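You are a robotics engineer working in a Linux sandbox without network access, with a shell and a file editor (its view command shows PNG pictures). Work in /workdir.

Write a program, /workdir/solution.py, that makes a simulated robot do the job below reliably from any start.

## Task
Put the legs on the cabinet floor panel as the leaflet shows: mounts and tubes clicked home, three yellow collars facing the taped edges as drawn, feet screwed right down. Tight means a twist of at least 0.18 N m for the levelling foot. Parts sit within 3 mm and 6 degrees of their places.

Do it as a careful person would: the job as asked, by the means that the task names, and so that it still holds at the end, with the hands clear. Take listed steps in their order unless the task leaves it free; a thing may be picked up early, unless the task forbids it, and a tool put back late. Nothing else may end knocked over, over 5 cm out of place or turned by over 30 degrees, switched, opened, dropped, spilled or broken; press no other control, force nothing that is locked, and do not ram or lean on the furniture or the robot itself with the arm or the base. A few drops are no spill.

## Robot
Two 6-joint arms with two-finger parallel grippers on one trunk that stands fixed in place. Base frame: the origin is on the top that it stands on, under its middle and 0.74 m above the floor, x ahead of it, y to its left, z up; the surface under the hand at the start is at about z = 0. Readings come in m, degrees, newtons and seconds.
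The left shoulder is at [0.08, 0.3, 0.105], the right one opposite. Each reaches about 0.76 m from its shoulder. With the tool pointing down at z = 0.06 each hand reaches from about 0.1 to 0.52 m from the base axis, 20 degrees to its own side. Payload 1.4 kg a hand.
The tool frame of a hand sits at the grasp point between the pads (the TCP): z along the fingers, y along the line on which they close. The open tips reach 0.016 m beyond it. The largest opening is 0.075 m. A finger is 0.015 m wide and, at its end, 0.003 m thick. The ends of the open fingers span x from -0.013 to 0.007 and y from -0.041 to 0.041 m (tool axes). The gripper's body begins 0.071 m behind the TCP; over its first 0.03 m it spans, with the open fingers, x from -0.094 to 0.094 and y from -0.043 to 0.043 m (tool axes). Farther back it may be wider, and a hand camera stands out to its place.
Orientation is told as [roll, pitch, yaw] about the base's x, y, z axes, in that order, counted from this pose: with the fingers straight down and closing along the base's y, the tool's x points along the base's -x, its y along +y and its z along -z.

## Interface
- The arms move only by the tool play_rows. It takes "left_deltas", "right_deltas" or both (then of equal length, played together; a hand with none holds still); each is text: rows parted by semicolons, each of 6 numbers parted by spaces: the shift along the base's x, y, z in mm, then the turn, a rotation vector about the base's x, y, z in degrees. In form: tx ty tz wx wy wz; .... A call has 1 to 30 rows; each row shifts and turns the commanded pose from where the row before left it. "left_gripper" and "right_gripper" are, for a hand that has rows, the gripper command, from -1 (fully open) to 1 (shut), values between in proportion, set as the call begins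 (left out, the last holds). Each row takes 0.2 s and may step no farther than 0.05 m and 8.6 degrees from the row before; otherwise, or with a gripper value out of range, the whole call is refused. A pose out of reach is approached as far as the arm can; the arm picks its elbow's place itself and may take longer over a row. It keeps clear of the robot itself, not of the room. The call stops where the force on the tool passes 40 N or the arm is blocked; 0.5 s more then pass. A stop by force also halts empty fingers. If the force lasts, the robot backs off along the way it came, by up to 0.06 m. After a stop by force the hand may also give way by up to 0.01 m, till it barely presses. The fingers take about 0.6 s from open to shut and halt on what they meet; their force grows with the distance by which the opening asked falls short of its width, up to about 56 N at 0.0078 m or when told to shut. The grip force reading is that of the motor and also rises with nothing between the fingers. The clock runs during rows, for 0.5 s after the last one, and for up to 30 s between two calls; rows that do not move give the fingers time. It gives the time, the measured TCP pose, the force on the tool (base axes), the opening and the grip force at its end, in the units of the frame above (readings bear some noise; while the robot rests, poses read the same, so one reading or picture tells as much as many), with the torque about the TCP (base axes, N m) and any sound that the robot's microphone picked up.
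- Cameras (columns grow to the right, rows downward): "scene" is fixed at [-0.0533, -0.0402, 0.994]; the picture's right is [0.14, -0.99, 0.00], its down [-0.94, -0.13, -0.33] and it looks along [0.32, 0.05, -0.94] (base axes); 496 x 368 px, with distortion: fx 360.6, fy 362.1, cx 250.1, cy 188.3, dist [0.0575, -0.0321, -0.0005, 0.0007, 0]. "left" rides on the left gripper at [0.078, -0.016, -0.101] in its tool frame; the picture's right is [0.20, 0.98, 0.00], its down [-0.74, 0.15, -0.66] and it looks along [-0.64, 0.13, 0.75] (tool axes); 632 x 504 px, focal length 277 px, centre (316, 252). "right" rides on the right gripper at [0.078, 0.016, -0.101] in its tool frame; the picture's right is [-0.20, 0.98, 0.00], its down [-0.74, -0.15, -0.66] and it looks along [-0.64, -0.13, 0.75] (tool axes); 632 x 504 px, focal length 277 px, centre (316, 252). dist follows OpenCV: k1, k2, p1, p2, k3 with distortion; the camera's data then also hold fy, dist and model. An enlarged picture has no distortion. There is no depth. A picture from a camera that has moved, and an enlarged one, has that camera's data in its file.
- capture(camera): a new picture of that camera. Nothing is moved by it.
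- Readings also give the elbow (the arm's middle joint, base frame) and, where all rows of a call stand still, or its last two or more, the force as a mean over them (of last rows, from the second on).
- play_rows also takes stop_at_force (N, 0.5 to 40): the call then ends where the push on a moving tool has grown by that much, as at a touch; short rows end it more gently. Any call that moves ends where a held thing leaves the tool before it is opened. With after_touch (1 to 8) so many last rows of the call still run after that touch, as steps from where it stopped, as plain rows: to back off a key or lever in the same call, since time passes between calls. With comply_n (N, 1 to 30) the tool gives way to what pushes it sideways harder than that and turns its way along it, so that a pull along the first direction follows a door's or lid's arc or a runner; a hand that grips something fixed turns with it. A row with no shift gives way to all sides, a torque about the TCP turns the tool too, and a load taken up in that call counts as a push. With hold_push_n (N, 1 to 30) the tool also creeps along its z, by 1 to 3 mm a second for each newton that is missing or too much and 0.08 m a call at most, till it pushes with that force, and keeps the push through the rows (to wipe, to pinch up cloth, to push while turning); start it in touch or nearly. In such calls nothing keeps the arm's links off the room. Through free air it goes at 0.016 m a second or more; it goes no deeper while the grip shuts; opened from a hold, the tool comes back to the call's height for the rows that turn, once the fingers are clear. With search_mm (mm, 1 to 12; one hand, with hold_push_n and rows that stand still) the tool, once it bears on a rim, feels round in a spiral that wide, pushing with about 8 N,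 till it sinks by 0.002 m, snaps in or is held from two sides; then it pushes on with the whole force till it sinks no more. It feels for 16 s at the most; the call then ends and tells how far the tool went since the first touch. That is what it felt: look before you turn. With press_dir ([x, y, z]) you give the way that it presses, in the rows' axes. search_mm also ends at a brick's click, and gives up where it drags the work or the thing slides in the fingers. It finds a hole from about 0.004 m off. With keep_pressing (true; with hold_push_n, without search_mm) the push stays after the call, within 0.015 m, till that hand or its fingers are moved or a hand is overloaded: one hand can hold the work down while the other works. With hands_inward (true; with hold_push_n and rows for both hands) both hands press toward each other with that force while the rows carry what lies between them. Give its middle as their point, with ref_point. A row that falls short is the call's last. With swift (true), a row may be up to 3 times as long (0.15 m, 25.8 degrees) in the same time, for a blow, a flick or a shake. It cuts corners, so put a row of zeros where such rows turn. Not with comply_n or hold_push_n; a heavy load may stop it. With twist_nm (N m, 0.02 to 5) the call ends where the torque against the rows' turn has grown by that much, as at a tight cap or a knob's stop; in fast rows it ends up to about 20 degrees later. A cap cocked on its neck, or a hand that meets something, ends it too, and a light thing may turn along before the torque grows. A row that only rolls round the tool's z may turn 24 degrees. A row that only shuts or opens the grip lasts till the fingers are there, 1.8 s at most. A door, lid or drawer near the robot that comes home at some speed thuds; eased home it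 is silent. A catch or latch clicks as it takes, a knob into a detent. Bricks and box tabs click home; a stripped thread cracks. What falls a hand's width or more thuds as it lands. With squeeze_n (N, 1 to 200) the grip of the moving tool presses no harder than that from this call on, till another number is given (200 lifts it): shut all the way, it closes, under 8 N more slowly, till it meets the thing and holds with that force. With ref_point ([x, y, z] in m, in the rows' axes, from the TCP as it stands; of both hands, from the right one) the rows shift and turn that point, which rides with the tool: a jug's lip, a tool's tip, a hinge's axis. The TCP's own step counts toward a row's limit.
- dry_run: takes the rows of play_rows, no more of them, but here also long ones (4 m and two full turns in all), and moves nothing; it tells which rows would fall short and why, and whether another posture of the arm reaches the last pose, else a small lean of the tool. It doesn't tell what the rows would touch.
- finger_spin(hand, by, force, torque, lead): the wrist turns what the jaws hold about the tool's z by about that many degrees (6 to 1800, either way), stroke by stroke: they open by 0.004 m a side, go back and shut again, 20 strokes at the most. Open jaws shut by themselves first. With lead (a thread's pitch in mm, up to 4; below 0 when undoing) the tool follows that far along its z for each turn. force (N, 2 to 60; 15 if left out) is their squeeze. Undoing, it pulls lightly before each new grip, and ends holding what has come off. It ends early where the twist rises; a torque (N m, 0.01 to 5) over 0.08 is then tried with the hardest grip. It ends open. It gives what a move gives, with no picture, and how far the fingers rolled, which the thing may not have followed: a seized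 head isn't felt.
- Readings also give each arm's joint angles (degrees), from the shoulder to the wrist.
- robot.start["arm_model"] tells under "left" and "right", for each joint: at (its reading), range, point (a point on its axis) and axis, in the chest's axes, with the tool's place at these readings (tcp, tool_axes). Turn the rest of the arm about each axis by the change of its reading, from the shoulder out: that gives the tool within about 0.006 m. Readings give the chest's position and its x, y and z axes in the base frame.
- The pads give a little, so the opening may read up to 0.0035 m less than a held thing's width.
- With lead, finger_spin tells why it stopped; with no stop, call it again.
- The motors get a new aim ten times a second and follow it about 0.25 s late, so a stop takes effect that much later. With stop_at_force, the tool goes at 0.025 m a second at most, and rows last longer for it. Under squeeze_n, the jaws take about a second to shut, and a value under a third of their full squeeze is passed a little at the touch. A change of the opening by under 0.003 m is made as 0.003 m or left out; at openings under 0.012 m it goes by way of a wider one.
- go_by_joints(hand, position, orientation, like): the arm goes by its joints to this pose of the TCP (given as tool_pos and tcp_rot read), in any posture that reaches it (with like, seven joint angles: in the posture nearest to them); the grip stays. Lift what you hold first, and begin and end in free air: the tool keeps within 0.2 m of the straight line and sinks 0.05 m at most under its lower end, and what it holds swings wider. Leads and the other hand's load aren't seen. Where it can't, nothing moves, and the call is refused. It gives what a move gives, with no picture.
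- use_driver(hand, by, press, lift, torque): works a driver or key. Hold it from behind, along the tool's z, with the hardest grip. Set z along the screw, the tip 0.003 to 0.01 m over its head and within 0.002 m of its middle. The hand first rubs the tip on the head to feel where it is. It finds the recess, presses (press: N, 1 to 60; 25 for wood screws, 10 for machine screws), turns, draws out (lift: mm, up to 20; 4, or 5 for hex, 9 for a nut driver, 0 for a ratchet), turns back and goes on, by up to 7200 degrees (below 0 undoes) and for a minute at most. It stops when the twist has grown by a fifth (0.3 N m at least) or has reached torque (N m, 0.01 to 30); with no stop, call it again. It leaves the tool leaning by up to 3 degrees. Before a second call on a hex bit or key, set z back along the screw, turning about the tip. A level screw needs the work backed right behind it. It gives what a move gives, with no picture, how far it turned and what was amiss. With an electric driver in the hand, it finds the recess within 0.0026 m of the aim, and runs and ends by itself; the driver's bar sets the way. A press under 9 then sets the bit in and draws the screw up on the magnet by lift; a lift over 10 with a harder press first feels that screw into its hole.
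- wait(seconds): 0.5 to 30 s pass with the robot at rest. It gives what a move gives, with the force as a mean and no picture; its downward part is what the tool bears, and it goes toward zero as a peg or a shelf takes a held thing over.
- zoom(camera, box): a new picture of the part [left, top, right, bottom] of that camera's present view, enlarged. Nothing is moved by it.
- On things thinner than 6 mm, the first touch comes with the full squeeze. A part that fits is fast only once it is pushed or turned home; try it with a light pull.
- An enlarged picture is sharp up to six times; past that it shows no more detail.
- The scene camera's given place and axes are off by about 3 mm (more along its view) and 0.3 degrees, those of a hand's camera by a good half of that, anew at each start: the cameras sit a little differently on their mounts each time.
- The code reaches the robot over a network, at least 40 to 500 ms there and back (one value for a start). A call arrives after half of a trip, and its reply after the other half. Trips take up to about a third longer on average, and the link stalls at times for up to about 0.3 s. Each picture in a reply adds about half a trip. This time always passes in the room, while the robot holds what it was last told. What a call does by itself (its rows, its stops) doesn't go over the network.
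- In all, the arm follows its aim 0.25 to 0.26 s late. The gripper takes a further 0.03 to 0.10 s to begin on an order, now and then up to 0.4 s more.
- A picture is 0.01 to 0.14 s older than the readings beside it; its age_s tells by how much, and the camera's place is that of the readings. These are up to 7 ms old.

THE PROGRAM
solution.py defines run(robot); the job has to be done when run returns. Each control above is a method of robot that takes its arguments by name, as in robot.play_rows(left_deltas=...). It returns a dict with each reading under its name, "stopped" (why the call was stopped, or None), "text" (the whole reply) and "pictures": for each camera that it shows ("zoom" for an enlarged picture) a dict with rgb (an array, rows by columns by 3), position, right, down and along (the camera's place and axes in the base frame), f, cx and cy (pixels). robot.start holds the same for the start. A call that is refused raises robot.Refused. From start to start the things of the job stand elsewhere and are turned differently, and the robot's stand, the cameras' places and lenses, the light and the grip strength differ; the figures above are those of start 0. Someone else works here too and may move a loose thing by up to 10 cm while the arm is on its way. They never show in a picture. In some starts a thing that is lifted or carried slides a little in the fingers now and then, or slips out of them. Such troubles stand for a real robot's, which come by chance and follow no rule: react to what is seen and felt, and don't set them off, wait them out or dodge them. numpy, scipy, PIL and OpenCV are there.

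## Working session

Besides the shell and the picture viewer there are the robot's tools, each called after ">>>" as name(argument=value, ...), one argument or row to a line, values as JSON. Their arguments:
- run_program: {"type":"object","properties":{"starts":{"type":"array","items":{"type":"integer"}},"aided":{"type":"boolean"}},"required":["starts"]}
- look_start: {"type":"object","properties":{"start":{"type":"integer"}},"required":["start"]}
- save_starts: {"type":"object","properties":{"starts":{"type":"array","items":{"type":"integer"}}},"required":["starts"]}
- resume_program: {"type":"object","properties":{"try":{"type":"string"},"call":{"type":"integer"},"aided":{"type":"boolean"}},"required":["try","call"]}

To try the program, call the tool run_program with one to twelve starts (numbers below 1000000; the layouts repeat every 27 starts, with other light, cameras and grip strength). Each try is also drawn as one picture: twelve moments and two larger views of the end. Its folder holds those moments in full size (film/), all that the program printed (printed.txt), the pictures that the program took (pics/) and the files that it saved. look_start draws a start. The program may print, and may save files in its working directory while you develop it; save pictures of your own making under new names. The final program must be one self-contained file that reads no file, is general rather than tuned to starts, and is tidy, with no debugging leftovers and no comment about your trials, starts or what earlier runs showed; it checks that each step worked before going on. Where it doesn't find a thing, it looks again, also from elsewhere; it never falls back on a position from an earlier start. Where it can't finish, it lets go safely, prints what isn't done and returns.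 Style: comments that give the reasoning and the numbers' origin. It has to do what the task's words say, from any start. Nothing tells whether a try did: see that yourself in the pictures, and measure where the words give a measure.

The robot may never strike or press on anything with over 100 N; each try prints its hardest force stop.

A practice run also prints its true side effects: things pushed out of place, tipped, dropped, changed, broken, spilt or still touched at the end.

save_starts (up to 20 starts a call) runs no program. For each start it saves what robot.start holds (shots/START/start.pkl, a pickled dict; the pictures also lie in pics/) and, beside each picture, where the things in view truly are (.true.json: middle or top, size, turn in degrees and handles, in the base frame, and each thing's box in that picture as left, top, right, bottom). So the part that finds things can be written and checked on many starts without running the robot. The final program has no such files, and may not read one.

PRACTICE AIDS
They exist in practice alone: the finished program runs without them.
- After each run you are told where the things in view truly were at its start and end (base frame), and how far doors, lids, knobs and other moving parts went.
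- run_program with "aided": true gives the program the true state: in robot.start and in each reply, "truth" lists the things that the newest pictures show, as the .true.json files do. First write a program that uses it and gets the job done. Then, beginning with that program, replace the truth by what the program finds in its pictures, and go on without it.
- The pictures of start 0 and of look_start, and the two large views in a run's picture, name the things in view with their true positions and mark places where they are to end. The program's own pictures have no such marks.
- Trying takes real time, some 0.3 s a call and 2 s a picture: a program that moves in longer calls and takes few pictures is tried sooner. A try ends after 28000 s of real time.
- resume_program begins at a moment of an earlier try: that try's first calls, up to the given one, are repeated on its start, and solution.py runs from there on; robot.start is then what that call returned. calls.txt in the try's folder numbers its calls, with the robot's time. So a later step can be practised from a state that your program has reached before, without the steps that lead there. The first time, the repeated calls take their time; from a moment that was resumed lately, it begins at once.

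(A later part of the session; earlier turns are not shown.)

```bash
cd /workdir && ls dev && wc -l dev/[a-j]_*.py dev/x_dev.py solution.py && cat bx.sh && cat dev/i_job.py
```

```text
a_geom.py
b_kin.py
c_holes.py
d_fit.py
e0.py
e1.py
e10.py
e11.py
e12.py
e13.py
e14.py
e15.py
e16.py
e2.py
e3.py
e4.py
e5.py
e6.py
e7.py
e8.py
e9.py
e_parts.py
f_arm.py
g_survey.py
h_plan.py
i_job.py
r.py
x_dev.py
   135 dev/a_geom.py
   143 dev/b_kin.py
    92 dev/c_holes.py
   196 dev/d_fit.py
    42 dev/e_parts.py
   270 dev/f_arm.py
   306 dev/g_survey.py
   343 dev/h_plan.py
   668 dev/i_job.py
    68 dev/x_dev.py
  2263 solution.py
  4526 total
cat dev/[a-j]_*.py dev/x_dev.py "$@" > solution.py


TALLEST = 0.11    # a tube, with a little to spare
# Looks at the panel's holes: m back and aside from its middle, height, turn and lean. They
# spread as widely as the work on the panel does, so that the fitted errors hold there.
PANEL_LOOKS = [(0.1, 0, 0.2, 0, 12), (0.08, 0.06, 0.17, -35, 10), (0.02, 0.09, 0.19, -55, 25), (0, 0, 0.22, 0, 25),
               (0.03, -0.09, 0.19, 55, 25), (0.08, -0.06, 0.17, 35, 10), (0.12, 0, 0.15, 0, 0), (0.05, 0, 0.15, 0, 30)]
# Looks round the table (the TCP's azimuth, outward, and distance from the arm's stand; the tool's
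# turn), chosen so that the cameras' fields cover each side twice. The second round is for when
# something is still missing, and asks less of a find.
SURVEY_ROUNDS = [(1.25, [(-75, 0.21, 60), (-30, 0.25, 60), (-15, 0.21, 60), (-15, 0.21, 0), (0, 0.21, -60)]),
                 (1.08, [(-30, 0.25, -90), (-30, 0.25, -60), (0, 0.25, -60), (-5, 0.38, 0), (-35, 0.4, 0),
                         (-15, 0.25, 30), (0, 0.21, 60)])]
# Aims (mm, along and across the camera's view) for a part that is to drop in. The view is
# least sure along itself, and the chamfers take up a good millimetre.
AIMS = [(0, 0), (1.5, 0), (-1.5, 0), (0, 0), (0, 1.5), (0, -1.5), (3, 0), (-3, 0), (0, 0), (2, 2), (-2, -2), (2, -2), (-2, 2)]
PITCH, THREAD = 0.003, 0.009    # the foot's thread is right-handed and three turns long
FREE_TURN = 1048    # degrees that a foot runs freely; it begins to bind at 1066 and stops at 1080
# 3 N sideways at a leg's top can lever its mount out of the catch, and a hard grip passes the
# wrist's friction on to it. So a foot is turned with a light squeeze (N), under a steadying push (N).
LIGHT, FIRM, STEADYING = 9, 18, 8    # pads carry a twist of about 0.04 N m for each newton of squeeze
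MOST_STEPS, MOST_TROUBLES, MOST_REPEATS, MOST_PLANS = 90, 15, 4, 40    # the job takes about 30 steps
SWINGS = (20, 30, 40, 50, 60, 70)    # degrees to either side that a stroke on a foot may take


class Job:
    def __init__(self, robot):
        self.link = Link(robot)
        self.arms = [Arm(self.link, side, robot.start) for side in ("left", "right")]
        self.bench = Bench(flat_pose(0.32, 0.09, PANEL_TOP))    # where the search for the panel begins
        self.bench.clutter += TALLEST
        self.turned = [0.0] * 4    # the degrees by which each foot has been screwed in
        self.tight, self.aligned = set(), set()    # legs whose foot is tight, whose collar was seen to be right
        self.prepared, self.last_leg = False, 0
        self.stance = None    # (arm's side, tool pose) that is being gone for
        self.repeats = 0      # how often the present step has met with its last trouble
        self.doubts = set()

    # Getting about

    def way(self, arm, goal, gap):
        points, lowest = hand_points(arm, max(arm.gap, gap or 0)), 0.17    # an empty hand passes over everything
        if arm.part:
            points, lowest = np.vstack([points, arm.hold(np.vstack(SHAPES[arm.part.kind])[::3])]), min(arm.pose.p[2], goal.p[2])
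        return self.bench.route(arm, goal, points, self.bench.posts(arm.part), lowest)

    def travel(self, arm, goal, gap=None):
        """Go up, across and down to a pose; the fingers take the gap on the way across."""
        route = self.way(arm, goal, gap)
        if route is None:
            raise Trouble("there is no clear way")
        rise, across, fall = route
        arm.follow(rise)
        arm.follow(across, gap)
        if fall:
            arm.settle(arm.kin.true_pose(across[-1]), 0.004)
            arm.follow(fall)

    def park(self, arm):
        pose = tool_pose(PARKED * [1, arm.outward, 1], 8 * arm.outward, 22)
        if norm(arm.pose.p - pose.p) > 0.04:
            self.travel(arm, pose)

    def take_turn(self, arm):
        for other in self.arms:
            if other is not arm:
                self.park(other)

    def gets_to(self, arm, pose, rise):
        """Make room for an arm and ask the robot whether it can take a stance; if not, plans leave that out."""
        self.take_turn(arm)
        if arm.would_reach(pose, rise):
            return True
        self.bench.setbacks.append((arm.side, pose, 30.0))
        return False

    # Looking

    def visit(self, stations, most):
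        """Take an empty hand to one (arm, pose) after another, leaving out those that it can't get to; yields the arm."""
        for arm, pose in itertools.islice(((arm, pose) for arm, pose in stations if not arm.part and self.way(arm, pose, FULL_GAP)), most):
            self.take_turn(arm)
            self.travel(arm, pose, FULL_GAP)
            yield arm

    def over_panel(self, arm, back, aside, height, turn, lean):
        middle = self.bench.panel.p
        azimuth, farther = arm.azimuth(middle), 0.6 * max(norm((middle - arm.kin.base)[:2]) - 0.42, 0)
        return tool_pose(middle + about_z(azimuth) @ [-back - farther, aside, height - PANEL_TOP], azimuth + turn, lean)

    def look(self, arm, points=None):
        view = arm.look(points)
        view.hidden |= cover(view, [solid for other in self.arms if other is not arm for solid in other.links()], 3)
        return view

    def find_panel(self):
        """Find the bare panel, to some 0.02 m while the arms' errors are unknown."""
        for arm in self.visit([(arm, self.over_panel(arm, *look)) for arm in self.arms for look in PANEL_LOOKS], 12):
            view = self.look(arm)
            panel = panel_in(view, self.bench.panel)
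            save('find', view)
            if panel is not None:
                log('   found', 1000 * panel.p, round(panel.yaw, 1))
                self.bench.panel = panel
                return
        raise Trouble("the panel isn't to be seen")

    def find_panel_again(self):
        """Look for the panel, with all that is fitted to it, up to 0.12 m from where it was."""
        bench = self.bench
        for arm in self.visit([(arm, self.over_panel(arm, *look)) for look in PANEL_LOOKS for arm in self.arms], 4):
            view = self.look(arm)
            pose, share, _ = best_of((panel_near(view, bench.pieces(), bench.panel, reach) for reach in (0.006, 0.12)), 0.7)
            log('   panel again', pose.p * 1000, round(pose.yaw, 1), round(share, 2))
            save('again', view, fits=[(solids, pose) for _, solids in bench.pieces()])
            if share > 0.55:
                bench.panel = flat_pose(*pose.p[:2], PANEL_TOP, pose.yaw)
                return

    def calibrate(self, arm):
        """Learn an arm's errors from pictures of the panel's holes; returns those pictures.

        The left arm comes first and fixes the frame that all else is measured in."""
        bench, taken, shots = self.bench, [], []

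        def add_shot(view, q, direction, reach):
            view.pose = arm.kin.correction(q, direction) * view.given * arm.kin.camera_seat()
            match = match_holes(view, bench.panel, reach)
            if match:
                shots.append((q, direction, view.given, *match))

        self.take_turn(arm)
        for look in PANEL_LOOKS:
            posture = arm.within_reach(self.over_panel(arm, *look))
            if posture is None:
                continue
            arm.follow(arm.between(arm.posture(), posture))
            taken.append((self.look(arm), arm.q, arm.direction))
            add_shot(*taken[-1], 0.06)
            if len(shots) == 1:
                arm.kin.calibrate(shots)
                arm.note(arm.reply)
        # With the errors roughly known, the holes are found in the pictures that failed at first.
        for _ in range(2):
            if shots:
                misfits = arm.kin.calibrate(shots)
            if arm.side == "left":
                panel = arm.kin.anchor() * bench.panel
                bench.panel = flat_pose(*panel.p[:2], PANEL_TOP, panel.yaw)
            shots.clear()
            for shot in taken:
                add_shot(*shot, 0.03)
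        arm.note(arm.reply)
        if len(shots) < 4:
            raise Trouble(f"the {arm.side} camera doesn't make out the holes")
        log('cal', arm.side, misfits, arm.kin.errors[22:25] * 1000, 'panel', 1000 * bench.panel.p, round(bench.panel.yaw, 2), 'stand', 1000 * arm.kin.errors[16:19], np.degrees(arm.kin.errors[19:22]))
        save('shots' + arm.side, None, shots=[(q, d, g.p, g.R, s.p, s.R, w) for q, d, g, s, w in shots])
        return [view for view, _, _ in taken]

    def survey(self, views=()):
        """Find the loose parts and map what else is on the table."""
        bench, views, known = self.bench, list(views), self.bench.loose if self.prepared else None
        wanted, fitted = [kind for kind in HANDLING for _ in bench.open_legs(kind)], solids_of(bench.fitted_parts())
        for least, looks in SURVEY_ROUNDS:
            for arm in self.arms:
                self.take_turn(arm)
                for azimuth, distance, turn in looks:
                    point = arm.kin.base * [1, 1, 0] + about_z(azimuth * arm.outward) @ [distance, 0, 0.19]
                    self.travel(arm, tool_pose(point, (azimuth + turn) * arm.outward, 0), FULL_GAP)
                    views.append(self.look(arm))
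            bench.edge = max(bench.edge, table_edge(views))
            bench.loose = loose_parts(views, wanted, bench.panel, fitted, known, least)
            log('survey', len(bench.loose), len(wanted), bench.edge, [(p.kind[0], *np.round(p.pose.p * 1000).astype(int).tolist(), *([p.lie, round(p.ground().yaw)] * p.fallen)) for p in bench.loose])
            if len(bench.loose) == len(wanted):
                break
        save_all('survey', views)
        bench.clutter = clutter_heights(views, solids_of(bench.loose) + [bench.panel(PANEL_SHAPE)])

    def sight_panel(self, arm, leg):
        """The panel's pose as this hand sees it near a leg, and the picture.

        What is left of the arm's errors goes into this pose, and so cancels in the next short move."""
        bench, view = self.bench, self.look(arm)
        others = solids_of(bench.loose)
        for spread in (2.0, 5.0):
            freedom = freedom_about(bench.panel, bench.seat("mount", leg), (spread, spread, 1), (0.15, 0.15, 0.4 * spread))
            pose, share, length = fit_outline([view], bench.pieces(), bench.panel, freedom, others, (0, 1, 5), 0.0003)
            log('   panel', round(share, 2), round(length, 2), 1000 * (pose(LEG_PLACES[leg]) - bench.panel(LEG_PLACES[leg])), round(pose.yaw - bench.panel.yaw, 2))
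            save('panel', view, fits=[(solids, pose) for _, solids in bench.pieces()])
            if share > 0.5 and length > 0.15:
                bench.panel = flat_pose(*pose.p[:2], PANEL_TOP, pose.yaw)
                return pose, view
        raise Moved("the panel isn't where it was")

    def sight_held(self, arm):
        """Measure how the part lies in the fingers; it may have slid."""
        part = arm.part
        view = self.look(arm, np.vstack(part.solids()))
        # Against a background of its own colour a part has no edge.
        alike = solids_of(other for other in self.bench.fitted_parts() + self.bench.loose
                          if other is not part and COLOURS[other.kind] == COLOURS[part.kind])

        def fit(spread, sweep):
            freedom = freedom_about(part.pose, arm.pose, (spread, 1.2, spread), (0.7, 1.7 * spread, 0))
            freedom[5] = np.r_[0, 0, 0, part.pose.R[:, 2] * np.radians(2 * spread)]
            return fit_outline([view], part.pieces(), part.pose, freedom, alike, sweep)

        rows = (0, 2, 4, 5) if part.kind == "collar" else (0, 1, 2, 4)
        pose, share, length = best_of(map(fit, (1.5, 1.5, 3, 4.5), ((), rows, rows, rows)), 0.9)
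        log('   held', round(share, 2), round(length, 2), 1000 * (pose.p - part.pose.p) @ arm.pose.R, np.degrees(part.pose.twist_to(pose)[3:]) @ arm.pose.R, 'y', round(1000 * (arm.pose.inv() * pose)([0, 0, HANDLING[part.kind].grasp])[1], 2))
        save('held', view, fits=[(SHAPES[part.kind], pose)])
        if share < 0.4:
            raise Trouble(f"the {part.kind} can't be made out in the fingers")
        if share > 0.8 and not part.fallen:    # the part's axis marks the middle between the pads
            beside = (arm.pose.inv() * pose)([0, 0, HANDLING[part.kind].grasp])[1]
            arm.kin.jaws = arm.kin.jaws.shifted([0, 0.5 * np.clip(beside, -0.003, 0.003), 0])
            arm.note(arm.reply)
        part.pose, arm.hold = pose, arm.pose.inv() * pose

    def sight_loose(self, arm, part):
        """Measure a part from close by, and see that the others are still in their places."""
        bench, view = self.bench, self.look(arm)
        everything = bench.loose + bench.fitted_parts()
        others = solids_of(other for other in everything if other is not part)
        freedom = freedom_about(part.pose, part.ground(), (3.5, 3.5, 1.5), (0.3, 2 if part.fallen else 0.3, 5))
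        pose, share, length = best_of((fit_outline([view], part.pieces(), part.pose, freedom, others, sweep, 0.0002)
                                       for sweep in ((0, 1, 5), (), (0, 1))), 0.9)
        log('   loose', round(share, 2), round(length, 2), 1000 * (pose.p - part.pose.p), round(pose.yaw - part.pose.yaw, 1))
        save('loose', view, fits=[(SHAPES[part.kind], pose)])
        if share < 0.45 or length < 0.05 or is_gone(view, Part(part.kind, pose), others):
            bench.loose.remove(part)
            raise Moved(f"a {part.kind} isn't where it was")
        part.pose = pose
        if self.repeats > 1:    # surveys have shown twice over what this check took for gone
            return
        for other in bench.loose:
            if other is not part and is_gone(view, other, solids_of(rest for rest in everything if rest is not other)):
                save('gone', view, fits=[(SHAPES[other.kind], other.pose)])
                bench.loose.remove(other)
                raise Moved(f"a {other.kind} isn't where it was")

    # Handling

    def pick(self, arm, part, grasp):
        self.stance = (arm.side, part.pose * grasp)
        self.travel(arm, (part.pose * grasp).raised(HOVER), opening_for(part))
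        for _ in range(3):
            arm.settle((part.pose * grasp).raised(HOVER), 0.003)
            before = part.pose
            self.sight_loose(arm, part)
            if norm(part.pose.p - before.p) < 0.006:
                break
        target = part.pose * grasp
        arm.settle(target.raised(HOVER - 0.008), 0.0015)
        arm.line(target, 0.008)
< truncated lines 298-413 >
...last_leg, self.stance = leg, (arm.side, self.bench.pose_of(kind, leg) * grasp)
        self.aligned.discard(leg)
        self.travel(arm, (self.bench.pose_of(kind, leg) * grasp).raised(0.028), HANDLING[kind].opening)
        seen, share, _ = self.sight_fitted(arm, kind, leg)
        if share < 0.2:
            raise Trouble(f"a fitted {kind} isn't in its place")
        target = seen * self.bench.pose_of(kind, leg) * grasp
        arm.settle(target.raised(0.024), 0.0015)
        arm.line(target, 0.008)
        return arm, grasp, swing

    def take_hold(self, arm, kind, leg, grasp, squeeze=200):
        """Shut the fingers on a fitted part without pushing it sideways; returns a point on its axis.

        The picture is taken in the very posture of the grip, where the arm's errors cancel best."""
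        pose = self.sight_fitted(arm, kind, leg)[0] * self.bench.pose_of(kind, leg) * grasp
        arm.settle(pose, 0.0025, 6, off_centre=0.0005)
        log('   aimed', 1000 * (arm.pose.p - pose.p) @ pose.R, np.degrees(pose.twist_to(arm.pose)[3:]))
        arm.grip(0, squeeze)
        log('   hold', 1000 * (arm.pose.p - pose.p) @ pose.R, arm.gap, arm.force)
        if abs(arm.gap - HANDLING[kind].width) > 0.004:
            raise Trouble(f"the fingers missed a fitted {kind}")
        return pose.p

    def grip_foot(self, arm, leg, grasp, turn):
        """Turn the open fingers round a foot by some degrees from a grasp, grip it there and steady the leg."""
        grasp = flat_pose(0, 0, 0, turn) * grasp
        start = self.bench.pose_of("foot", leg) * grasp
        arm.orbit(arm.pose.p, wrap(start.yaw - arm.pose.yaw), arm.pose.p[2] - start.p[2])
        axis = self.take_hold(arm, "foot", leg, grasp, LIGHT if self.turned[leg] < FREE_TURN else FIRM)
        arm.bear(axis, STEADYING)
        return axis

    def turn_foot(self, arm, leg, axis, degrees, **options):
        """Screw a gripped foot in (or out, below 0); False if twist_nm ended it."""
        bench, yaw = self.bench, arm.pose.yaw
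        free = arm.orbit(axis, -degrees, PITCH * degrees / 360, **options)
        turned = wrap(yaw - arm.pose.yaw - degrees) + degrees
        self.turned[leg] = max(self.turned[leg] + turned, 0.0)
        bench.fitted[leg]["foot"] = Pose().raised(np.clip(bench.height("foot", leg) - PITCH * turned / 360, 0, THREAD))
        log('      turn', round(turned, 1), round(self.turned[leg]), free, arm.force, arm.torque, 1000 * (arm.pose.p - axis), self.link.clicks)
        return free

    def release_foot(self, arm):
        """Open as the push is taken off: sooner the hand would drop, later the leg would stand unsteadied."""
        arm.bear(arm.pose.p, 0.0, HANDLING["foot"].opening)

    def stroke(self, arm, leg, axis, room):
        """Turn a gripped foot by up to room degrees; True once it is tight.

        A stop by twist takes the steadying push off with a jerk, so the turns are counted and the
        last of them made in small steps. The stop only guards against a wrong count."""
        start, left = self.turned[leg], FREE_TURN - self.turned[leg]
        if not -55 < left <= 0 and not self.turn_foot(arm, leg, axis, min(left + 5, room) if left > 0 else room, twist_nm=0.24):
            room, start, self.turned[leg] = room - (self.turned[leg] - start), FREE_TURN + 5, FREE_TURN + 5
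            arm.bear(axis, STEADYING)
        # The wrist adds 0.17 N m for each degree that the foot doesn't follow. Binding takes 0.3 N m.
        for _ in range(50):
            if not -55 < FREE_TURN - self.turned[leg] <= 0 or self.turned[leg] - start > room + 3:
                break
            self.turn_foot(arm, leg, axis, 1.3, squeeze_n=FIRM)
            if arm.torque[2] > 0.42:
                return True
        return False

    def screw(self, leg):
        """Screw a foot down by strokes round its axis, and tighten it."""
        arm, grasp, swing = self.reach_round("foot", leg, SWINGS)
        for _ in range(900 // swing):    # five turns
            tight = self.stroke(arm, leg, self.grip_foot(arm, leg, grasp, swing), 2 * swing)
            self.release_foot(arm)
            if self.link.clicks < self.clicks_due():
                self.bench.setbacks.append((*self.stance, 5.0))
                return
            if tight:
                self.sight_fitted(arm, "foot", leg)
                if self.bench.height("foot", leg) < 0.0025:
                    self.tight.add(leg)
                    if len(self.tight) == 4:    # work on one leg may have nudged another's collar
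                        self.aligned.clear()
                    return
                break
        self.unscrew(leg)
        raise Trouble("a foot didn't go right down")

    def unscrew(self, leg):
        """Screw a foot out and stand it on the table."""
        bench = self.bench
        arm, grasp, swing = self.reach_round("foot", leg, SWINGS)
        self.tight.discard(leg)
        if self.turned[leg] < 30:    # it won't turn back from the very start of its thread
            self.turn_foot(arm, leg, self.grip_foot(arm, leg, grasp, swing), 2 * swing, twist_nm=0.24)
            self.release_foot(arm)
        # Half a turn more than it went in makes sure that the thread is free.
        for _ in range(int((self.turned[leg] + 180) / (2 * swing)) + 1):
            self.turn_foot(arm, leg, self.grip_foot(arm, leg, grasp, -swing), -2 * swing, twist_nm=0.9)
            self.release_foot(arm)
        # Drawn out while it turns, it doesn't drag the leg along.
        axis = self.grip_foot(arm, leg, grasp, -swing)
        foot = Part("foot", arm.pose * (flat_pose(0, 0, 0, -swing) * grasp).inv())
        arm.bear(axis, 0.0)
        arm.hold = arm.pose.inv() * foot.pose
        arm.orbit(axis, 2 * swing, -0.024)
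        arm.part, foot.pose = foot, arm.pose * arm.hold
        del bench.fitted[leg]["foot"]
        bench.loose.append(foot)
        self.put_back(arm)

    def press_leg(self, leg):
        """Press a leg home again. Through a foot the catch doesn't take, so that comes off first."""
        fitted = self.bench.fitted[leg]
        if "foot" in fitted:
            self.unscrew(leg)
        kind = "tube" if "tube" in fitted else "mount"
        arm, grasp, _ = self.reach_round(kind, leg)
        arm.press(self.take_hold(arm, kind, leg, grasp), lambda: self.link.clicks >= self.clicks_due())
        arm.grip(HANDLING[kind].opening)
        for name in fitted:
            fitted[name] = Pose(R=fitted[name].R)

    def secure(self):
        """Press legs until as many catches have been heard to take as there are."""
        for leg in sorted(range(4), key=lambda leg: (leg != self.last_leg, "foot" in self.bench.fitted[leg])):
            if self.link.clicks < self.clicks_due() and self.bench.fitted[leg]:
                self.press_leg(leg)
        if self.link.clicks < self.clicks_due():
            self.doubts.add("a mount or tube wasn't heard to click home")
        self.link.clicks = self.clicks_due()

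    def collar_error(self, leg):
        """Look at a collar from up to three sides; the degrees by which it is turned from its place.

        Its plate shows that best, to about a degree, when it is seen 40 degrees aslant."""
        bench, errors = self.bench, []
        seat = bench.seat("collar", leg)

        def effort(arm, side):
            return norm(seat.p - arm.kin.base) + abs(wrap(arm.azimuth(seat.p) - seat.yaw - 40 * side)) / 200

        stations = [(arm, tool_pose(seat.p * [1, 1, 0] + about_z(azimuth) @ [-0.03, 0, 0.18], azimuth, 20))
                    for arm, side in sorted(itertools.product(self.arms, (1, -1)), key=lambda pair: effort(*pair))
                    for azimuth in seat.yaw + side * np.array([40, 25, 55])]
        for arm in self.visit(stations, 3 + 2 * self.repeats):
            _, share, error = self.sight_fitted(arm, "collar", leg)
            if share > 0.55:
                errors.append(error)
                if abs(errors[0]) < 2:
                    break
        if not errors:
            raise Trouble("a fitted collar can't be made out")
        return sorted(errors, key=abs)[(len(errors) - 1) // 2]

    def align(self, leg):
        """See that a collar is down and faces its edge, and set it right if it doesn't.

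        Of the 6 degrees allowed, 2 go to the measurement; less still before the foot is in the way."""
        bench, error = self.bench, self.collar_error(leg)
        bench.fitted[leg]["collar"] = flat_pose(0, 0, bench.height("collar", leg), error)
        log('   collar', leg, round(error, 1), round(1000 * bench.height("collar", leg), 1))
        if abs(error) < (4 if "foot" in bench.fitted[leg] else 3) and bench.height("collar", leg) < 0.002:
            self.aligned.add(leg)
            return
        if "foot" in bench.fitted[leg]:
            self.unscrew(leg)
        arm, grasp, _ = self.reach_round("collar", leg)
        axis, turn = self.take_hold(arm, "collar", leg, grasp, 20), -np.clip(error, -30, 30)
        arm.press(axis, lambda: arm.force[2] > 5)
        arm.orbit(axis, turn)
        arm.grip(HANDLING["collar"].opening)
        bench.fitted[leg]["collar"] = flat_pose(0, 0, 0, error + turn)

    # The job

    def carry(self, kind):
        """Fit a part of a kind, or else bring one to where it can be fitted from."""
        for _ in range(MOST_PLANS):
            move = self.bench.next_move(self.arms, kind)
            if move is None or (self.gets_to(move.arm, move.part.pose * move.grasp, HOVER)
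                                and self.gets_to(move.arm, move.goal * move.grasp, HANDLING[kind].entry + 0.012)):
                break
            move = None
        if move is None:
            raise Trouble(f"there is no {kind} within reach")
        log('MOVE', kind, move.leg, move.arm.side, round(move.cost, 1), 1000 * move.part.pose.p, 'lean', round(np.degrees(np.arccos(-move.grasp.R[2, 2]))), 't', move.arm.reply['time'], 'plans', _, move.part.lie, 'goal', 1000 * move.goal.p, round(move.goal.tilt))
        self.pick(move.arm, move.part, move.grasp)
        if move.leg is None:
            self.set_down(move.arm, move.goal)
        else:
            self.fit(move.arm, move.leg, move.goal)
        if move.part.fallen:
            self.survey()

    def wanting(self):
        """What is still to be done, in the leaflet's order: (what is wrong, the remedy, its arguments)."""
        bench = self.bench
        jobs = [("a catch is open", self.secure, ())] if self.link.clicks < self.clicks_due() else []
        for kind in HANDLING:
            if kind == "foot":
                jobs += [("a foot isn't tight", self.screw, (leg,)) for leg in range(4)
                         if "foot" in bench.fitted[leg] and leg not in self.tight]
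                jobs += [("a collar isn't checked", self.align, (leg,)) for leg in COLLAR_YAWS
                         if "collar" in bench.fitted[leg] and leg not in self.aligned]
            jobs += [(f"a {kind} isn't fitted", self.carry, (kind,)) for _ in bench.open_legs(kind)]
        return jobs

    def put_back(self, arm):
        """Set the held part down as it lay before, wherever that is easiest."""
        part, bench = arm.part, self.bench
        self.take_turn(arm)
        points, posts = hand_points(arm, opening_for(part)), bench.posts(part)
        poses = bench.resting_poses(part, part.lie)
        if not poses:
            raise Trouble(f"there is no room for a {part.kind}")
        costs = [bench.stance_cost(arm, pose * arm.hold.inv(), 0.025, points, posts) + bench.regret(arm, pose * arm.hold.inv())
                 for pose in poses]
        self.set_down(arm, poses[int(np.argmin(costs))])

    def free_hands(self):
        for arm in self.arms:
            arm.bear(arm.pose.p, 0.0)
            if arm.part and arm.gap < HANDLING[arm.part.kind].width - 0.012:
                self.bench.loose.remove(arm.part)
                arm.part = None
            if not arm.part:
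                arm.grip(arm.opening)
            self.park(arm)

    def recover(self):
        """Free the hands and look the table over again."""
        self.free_hands()
        self.find_panel_again()
        for arm in self.arms:
            if arm.part:
                self.put_back(arm)
        self.survey()

    def prepare(self):
        """Find the panel, learn the arms' errors from it, and find the parts."""
        for arm in self.arms:
            arm.kin.errors = arm.kin.ERROR_MEAN.copy()
            arm.note(arm.reply)
            if norm(arm.read.p - arm.kin.home.p) < 0.02:    # the hands start low among the parts
                arm.line(tool_pose(arm.pose.p + [-0.03, 0, 0.06], 0, 15))
            self.park(arm)
        self.find_panel()
        views = [view for arm in self.arms for view in self.calibrate(arm)]
        panel = self.bench.panel
        self.find_panel_again()
        if norm(self.bench.panel.p - panel.p) > 0.004:
            raise Trouble("the panel was moved")
        self.bench.panel = panel
        self.survey(views)
        self.prepared = True

    def work(self):
        """Take the next wanting step until none is left; after a trouble, look again first."""
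        shaken, troubles = False, []
        for _ in range(MOST_STEPS):
            checkpoint(self)
            self.stance = None
            try:
                if not self.prepared:
                    self.prepare()
                elif shaken:
                    self.recover()
                shaken = False
                if not self.wanting():
                    return
                _, remedy, arguments = self.wanting()[0]
                self.bench.worked_out.clear()
                remedy(*arguments)
                self.repeats = 0
            except Trouble as trouble:
                print(f"Looking again: {trouble}.")
                log('TROUBLE', trouble)
                if self.stance and not isinstance(trouble, Moved):
                    self.bench.setbacks.append((*self.stance, 15.0))
                shaken = True
                troubles.append((str(trouble), len(self.wanting())))
                self.repeats = troubles.count(troubles[-1])
                if len(troubles) > MOST_TROUBLES or self.repeats > MOST_REPEATS:
                    return

    def finish(self):
        """Put down what is held, take the hands clear and tell how the job stands."""
        for arm in self.arms:
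            steps = [lambda: arm.part and self.put_back(arm)] * 2 + [lambda: arm.part and arm.sink(0.25)]
            for step in steps + [lambda: self.let_go(arm) if arm.part else arm.grip(arm.opening), lambda: self.park(arm)]:
                with contextlib.suppress(Trouble):
                    step()
        faults = sorted(self.doubts | {fault for fault, _, _ in self.wanting()})
        print(f"Not done: {'; '.join(faults)}." if faults else "Done: four legs are clicked home, with their collars and tight feet.")


def run(robot):
    job = Job(robot)
    job.work()
    job.finish()
```

```bash
cd /workdir && sed -n 250,385p dev/i_job.py
```

```text
            self.sight_loose(arm, part)
            if norm(part.pose.p - before.p) < 0.006:
                break
        target = part.pose * grasp
        arm.settle(target.raised(HOVER - 0.008), 0.0015)
        arm.line(target, 0.008)
        arm.settle(target, 0.0012, 3)
        # The fingers centre it between them.
        hold = arm.pose.inv() * part.pose
        arm.grip(0)
        log('   grip', arm.gap, arm.force, 1000 * arm.pose.twist_to(target)[:3])
        if not -0.004 < arm.gap - HANDLING[part.kind].width < (0.018 if part.fallen else 0.004):
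            raise Trouble(f"the fingers missed a {part.kind}")
        arm.part, arm.hold = part, hold.shifted([0, -hold(grasp.p)[1], 0])

    def let_go(self, arm):
        opening, arm.part = opening_for(arm.part), None
        arm.grip(opening)

    def set_down(self, arm, pose):
        """Set the held part on the table or the panel. One that was fallen has to be looked for afterwards."""
        part, self.stance = arm.part, (arm.side, pose * arm.hold.inv())
        self.travel(arm, (pose * arm.hold.inv()).raised(0.025))
        self.sight_held(arm)
        arm.settle((pose * arm.hold.inv()).raised(0.004), 0.0015)
        arm.sink(0.008)
        self.let_go(arm)
        if part.fallen:
            self.bench.loose.remove(part)
        else:
            part.pose = flat_pose(*part.pose.p[:2], pose.p[2], part.pose.yaw)

    def insert(self, arm, leg, goal):
        """Lower the held part into its place until it bears; returns how high (m) it stands above home."""
        part, place = arm.part, self.bench.panel.inv() * goal
        entry, self.stance = HANDLING[part.kind].entry, (arm.side, goal * arm.hold.inv())
        self.travel(arm, (goal * arm.hold.inv()).raised(entry + 0.02))
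        for attempt, aim in enumerate(AIMS):
            if aim == (0, 0):
                arm.settle((goal * arm.hold.inv()).raised(entry + 0.012), 0.002)
                self.sight_held(arm)
                goal = self.sight_panel(arm, leg)[0] * place
            aside = about_z(heading(arm.pose.R[:, 1]) - 90) @ np.r_[aim, 0] / 1000
            arm.settle((goal * arm.hold.inv()).shifted(aside).raised(entry + 0.003), 0.0008, 5)
            log('   aim', aim, 1000 * (part.pose.p - goal.p))
            # A thread would jerk a held foot sideways as it takes, so a foot is let go 0.007 m above it.
            lowest = arm.pose.p[2] - (part.pose.p[2] - goal.p[2]) + THREAD + 0.008
            sunk = arm.sink(entry + 0.003, lowest if part.kind == "foot" else 0.0)
            height = part.pose.p[2] - goal.p[2]
            log('   sunk', round(1000 * sunk), 1000 * (part.pose.p - goal.p), arm.force)
            if height < entry - max(0.0045, 0.25 * entry):
                return height
            arm.shift(sunk)
        raise Trouble(f"a {part.kind} doesn't go in")

    def fit(self, arm, leg, goal):
        """Bring the held part home; a foot is only set on its thread."""
        part, bench = arm.part, self.bench
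        self.last_leg = leg
        height = self.insert(arm, leg, goal)
        clicks = max(self.link.clicks, self.clicks_due()) + 1
        # From here on it stays where it is, whatever happens.
        arm.part = None
        bench.loose.remove(part)
        bench.fitted[leg][part.kind] = Pose().raised(THREAD if part.kind == "foot" else 0)
        self.turned[leg] = 0.0
        if part.kind in ("mount", "tube"):
            arm.press(part.pose.p, lambda: self.link.clicks >= clicks)
        elif part.kind == "collar" and height > 0.002:
            arm.press(part.pose.p, lambda: arm.force[2] > 8)
        log('   home', round(1000 * ((arm.pose * arm.hold).p - goal.p)[2], 1), arm.force, self.link.clicks)
        arm.grip(HANDLING[part.kind].opening)

    def clicks_due(self):
        return sum(kind in parts for parts in self.bench.fitted for kind in ("mount", "tube"))

    def stance_at(self, kind, leg, swings=(0,)):
        """The best arm and grasp for a fitted part, and which of the swings (degrees both ways) it allows."""
        bench, pose = self.bench, self.bench.pose_of(kind, leg)
        # Where pressing is the whole purpose, the strongest stance is wanted.
        push = 40 if kind in ("mount", "tube") else HANDLING[kind].push
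        for _ in range(MOST_PLANS):
            costs = bench.stances(self.arms, kind, pose, 0.025, bench.posts(but_leg=leg), push) + grasp_costs(kind)
            # A short swing means many grips, and each is a chance to nudge the leg.
            costs = np.array([np.max([np.roll(costs, turn // 10, axis=2) for turn in range(-swing, swing + 1, 10)], axis=0)
                              + 150 / max(swing, 10) for swing in swings])
            if np.isinf(costs.min()):
                break
            s, a, b, k = np.unravel_index(costs.argmin(), costs.shape)
            log('   stance', self.arms[a].side, LEANS[b], 10 * k, swings[s], round(costs.min(), 1))
            if all(self.gets_to(self.arms[a], pose * grasp_on(kind, 10 * k + turn, LEANS[b]), 0.01) for turn in {-swings[s], swings[s]}):
                return self.arms[a], grasp_on(kind, 10 * k, LEANS[b]), swings[s]
        raise Trouble(f"a {kind} is out of reach")

    def sight_fitted(self, arm, kind, leg):
        """Measure a fitted part's height. Returns the motion that takes things from their places on the bench
        to where this hand sees them, how much of the part's outline agreed, and its turn from its seat."""
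        bench = self.bench
        panel, view = self.sight_panel(arm, leg)
        seen = panel * bench.panel.inv()
        part = Part(kind, seen * bench.pose_of(kind, leg))
        others = solids_of(Part(name, seen * bench.pose_of(name, other)) for other, parts in enumerate(bench.fitted) for name in parts
                           if name == "foot" != kind or (COLOURS[name] == COLOURS[kind] and (name, other) != (kind, leg)))
        if kind == "collar":
            others.append((seen * bench.pose_of("tube", leg))(TUBE_NECK))
        starts = [part.pose * flat_pose(0, 0, 0, turn) for turn in range(0, 360, 36 if kind == "collar" else 360)]
        freedom = freedom_about(part.pose, part.pose, (0.5, 0.5, 3), (0.6, 0.6, 7))
        pose, share, length = best_of((fit_outline([view], part.pieces(), start, freedom, others, (2, 5), 0.0002)
                                       for start in starts), 0.75)
        offset = (seen * bench.seat(kind, leg)).inv() * pose
        log('   fitted', kind, leg, round(share, 2), round(length, 2), 1000 * offset.p, round(offset.yaw, 1))
        save('fitted', view, fits=[(SHAPES[kind], pose)])
        if share > 0.55:
            bench.fitted[leg][kind] = Pose(max(offset.p[2], 0) * UP, bench.fitted[leg][kind].R)
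        return seen, share, offset.yaw

    def reach_round(self, kind, leg, swings=(0,)):
        """Bring open fingers down round a fitted part; returns the arm, the grasp and the swing."""
        arm, grasp, swing = self.stance_at(kind, leg, swings)
        if kind == "tube":    # above a collar
            grasp = grasp.raised(0.01)
        self.last_leg, self.stance = leg, (arm.side, self.bench.pose_of(kind, leg) * grasp)
        self.aligned.discard(leg)
        self.travel(arm, (self.bench.pose_of(kind, leg) * grasp).raised(0.028), HANDLING[kind].opening)
        seen, share, _ = self.sight_fitted(arm, kind, leg)
        if share < 0.2:
            raise Trouble(f"a fitted {kind} isn't in its place")
        target = seen * self.bench.pose_of(kind, leg) * grasp
        arm.settle(target.raised(0.024), 0.0015)
        arm.line(target, 0.008)
        return arm, grasp, swing

    def take_hold(self, arm, kind, leg, grasp, squeeze=200):
        """Shut the fingers on a fitted part without pushing it sideways; returns a point on its axis.

        The picture is taken in the very posture of the grip, where the arm's errors cancel best."""
```

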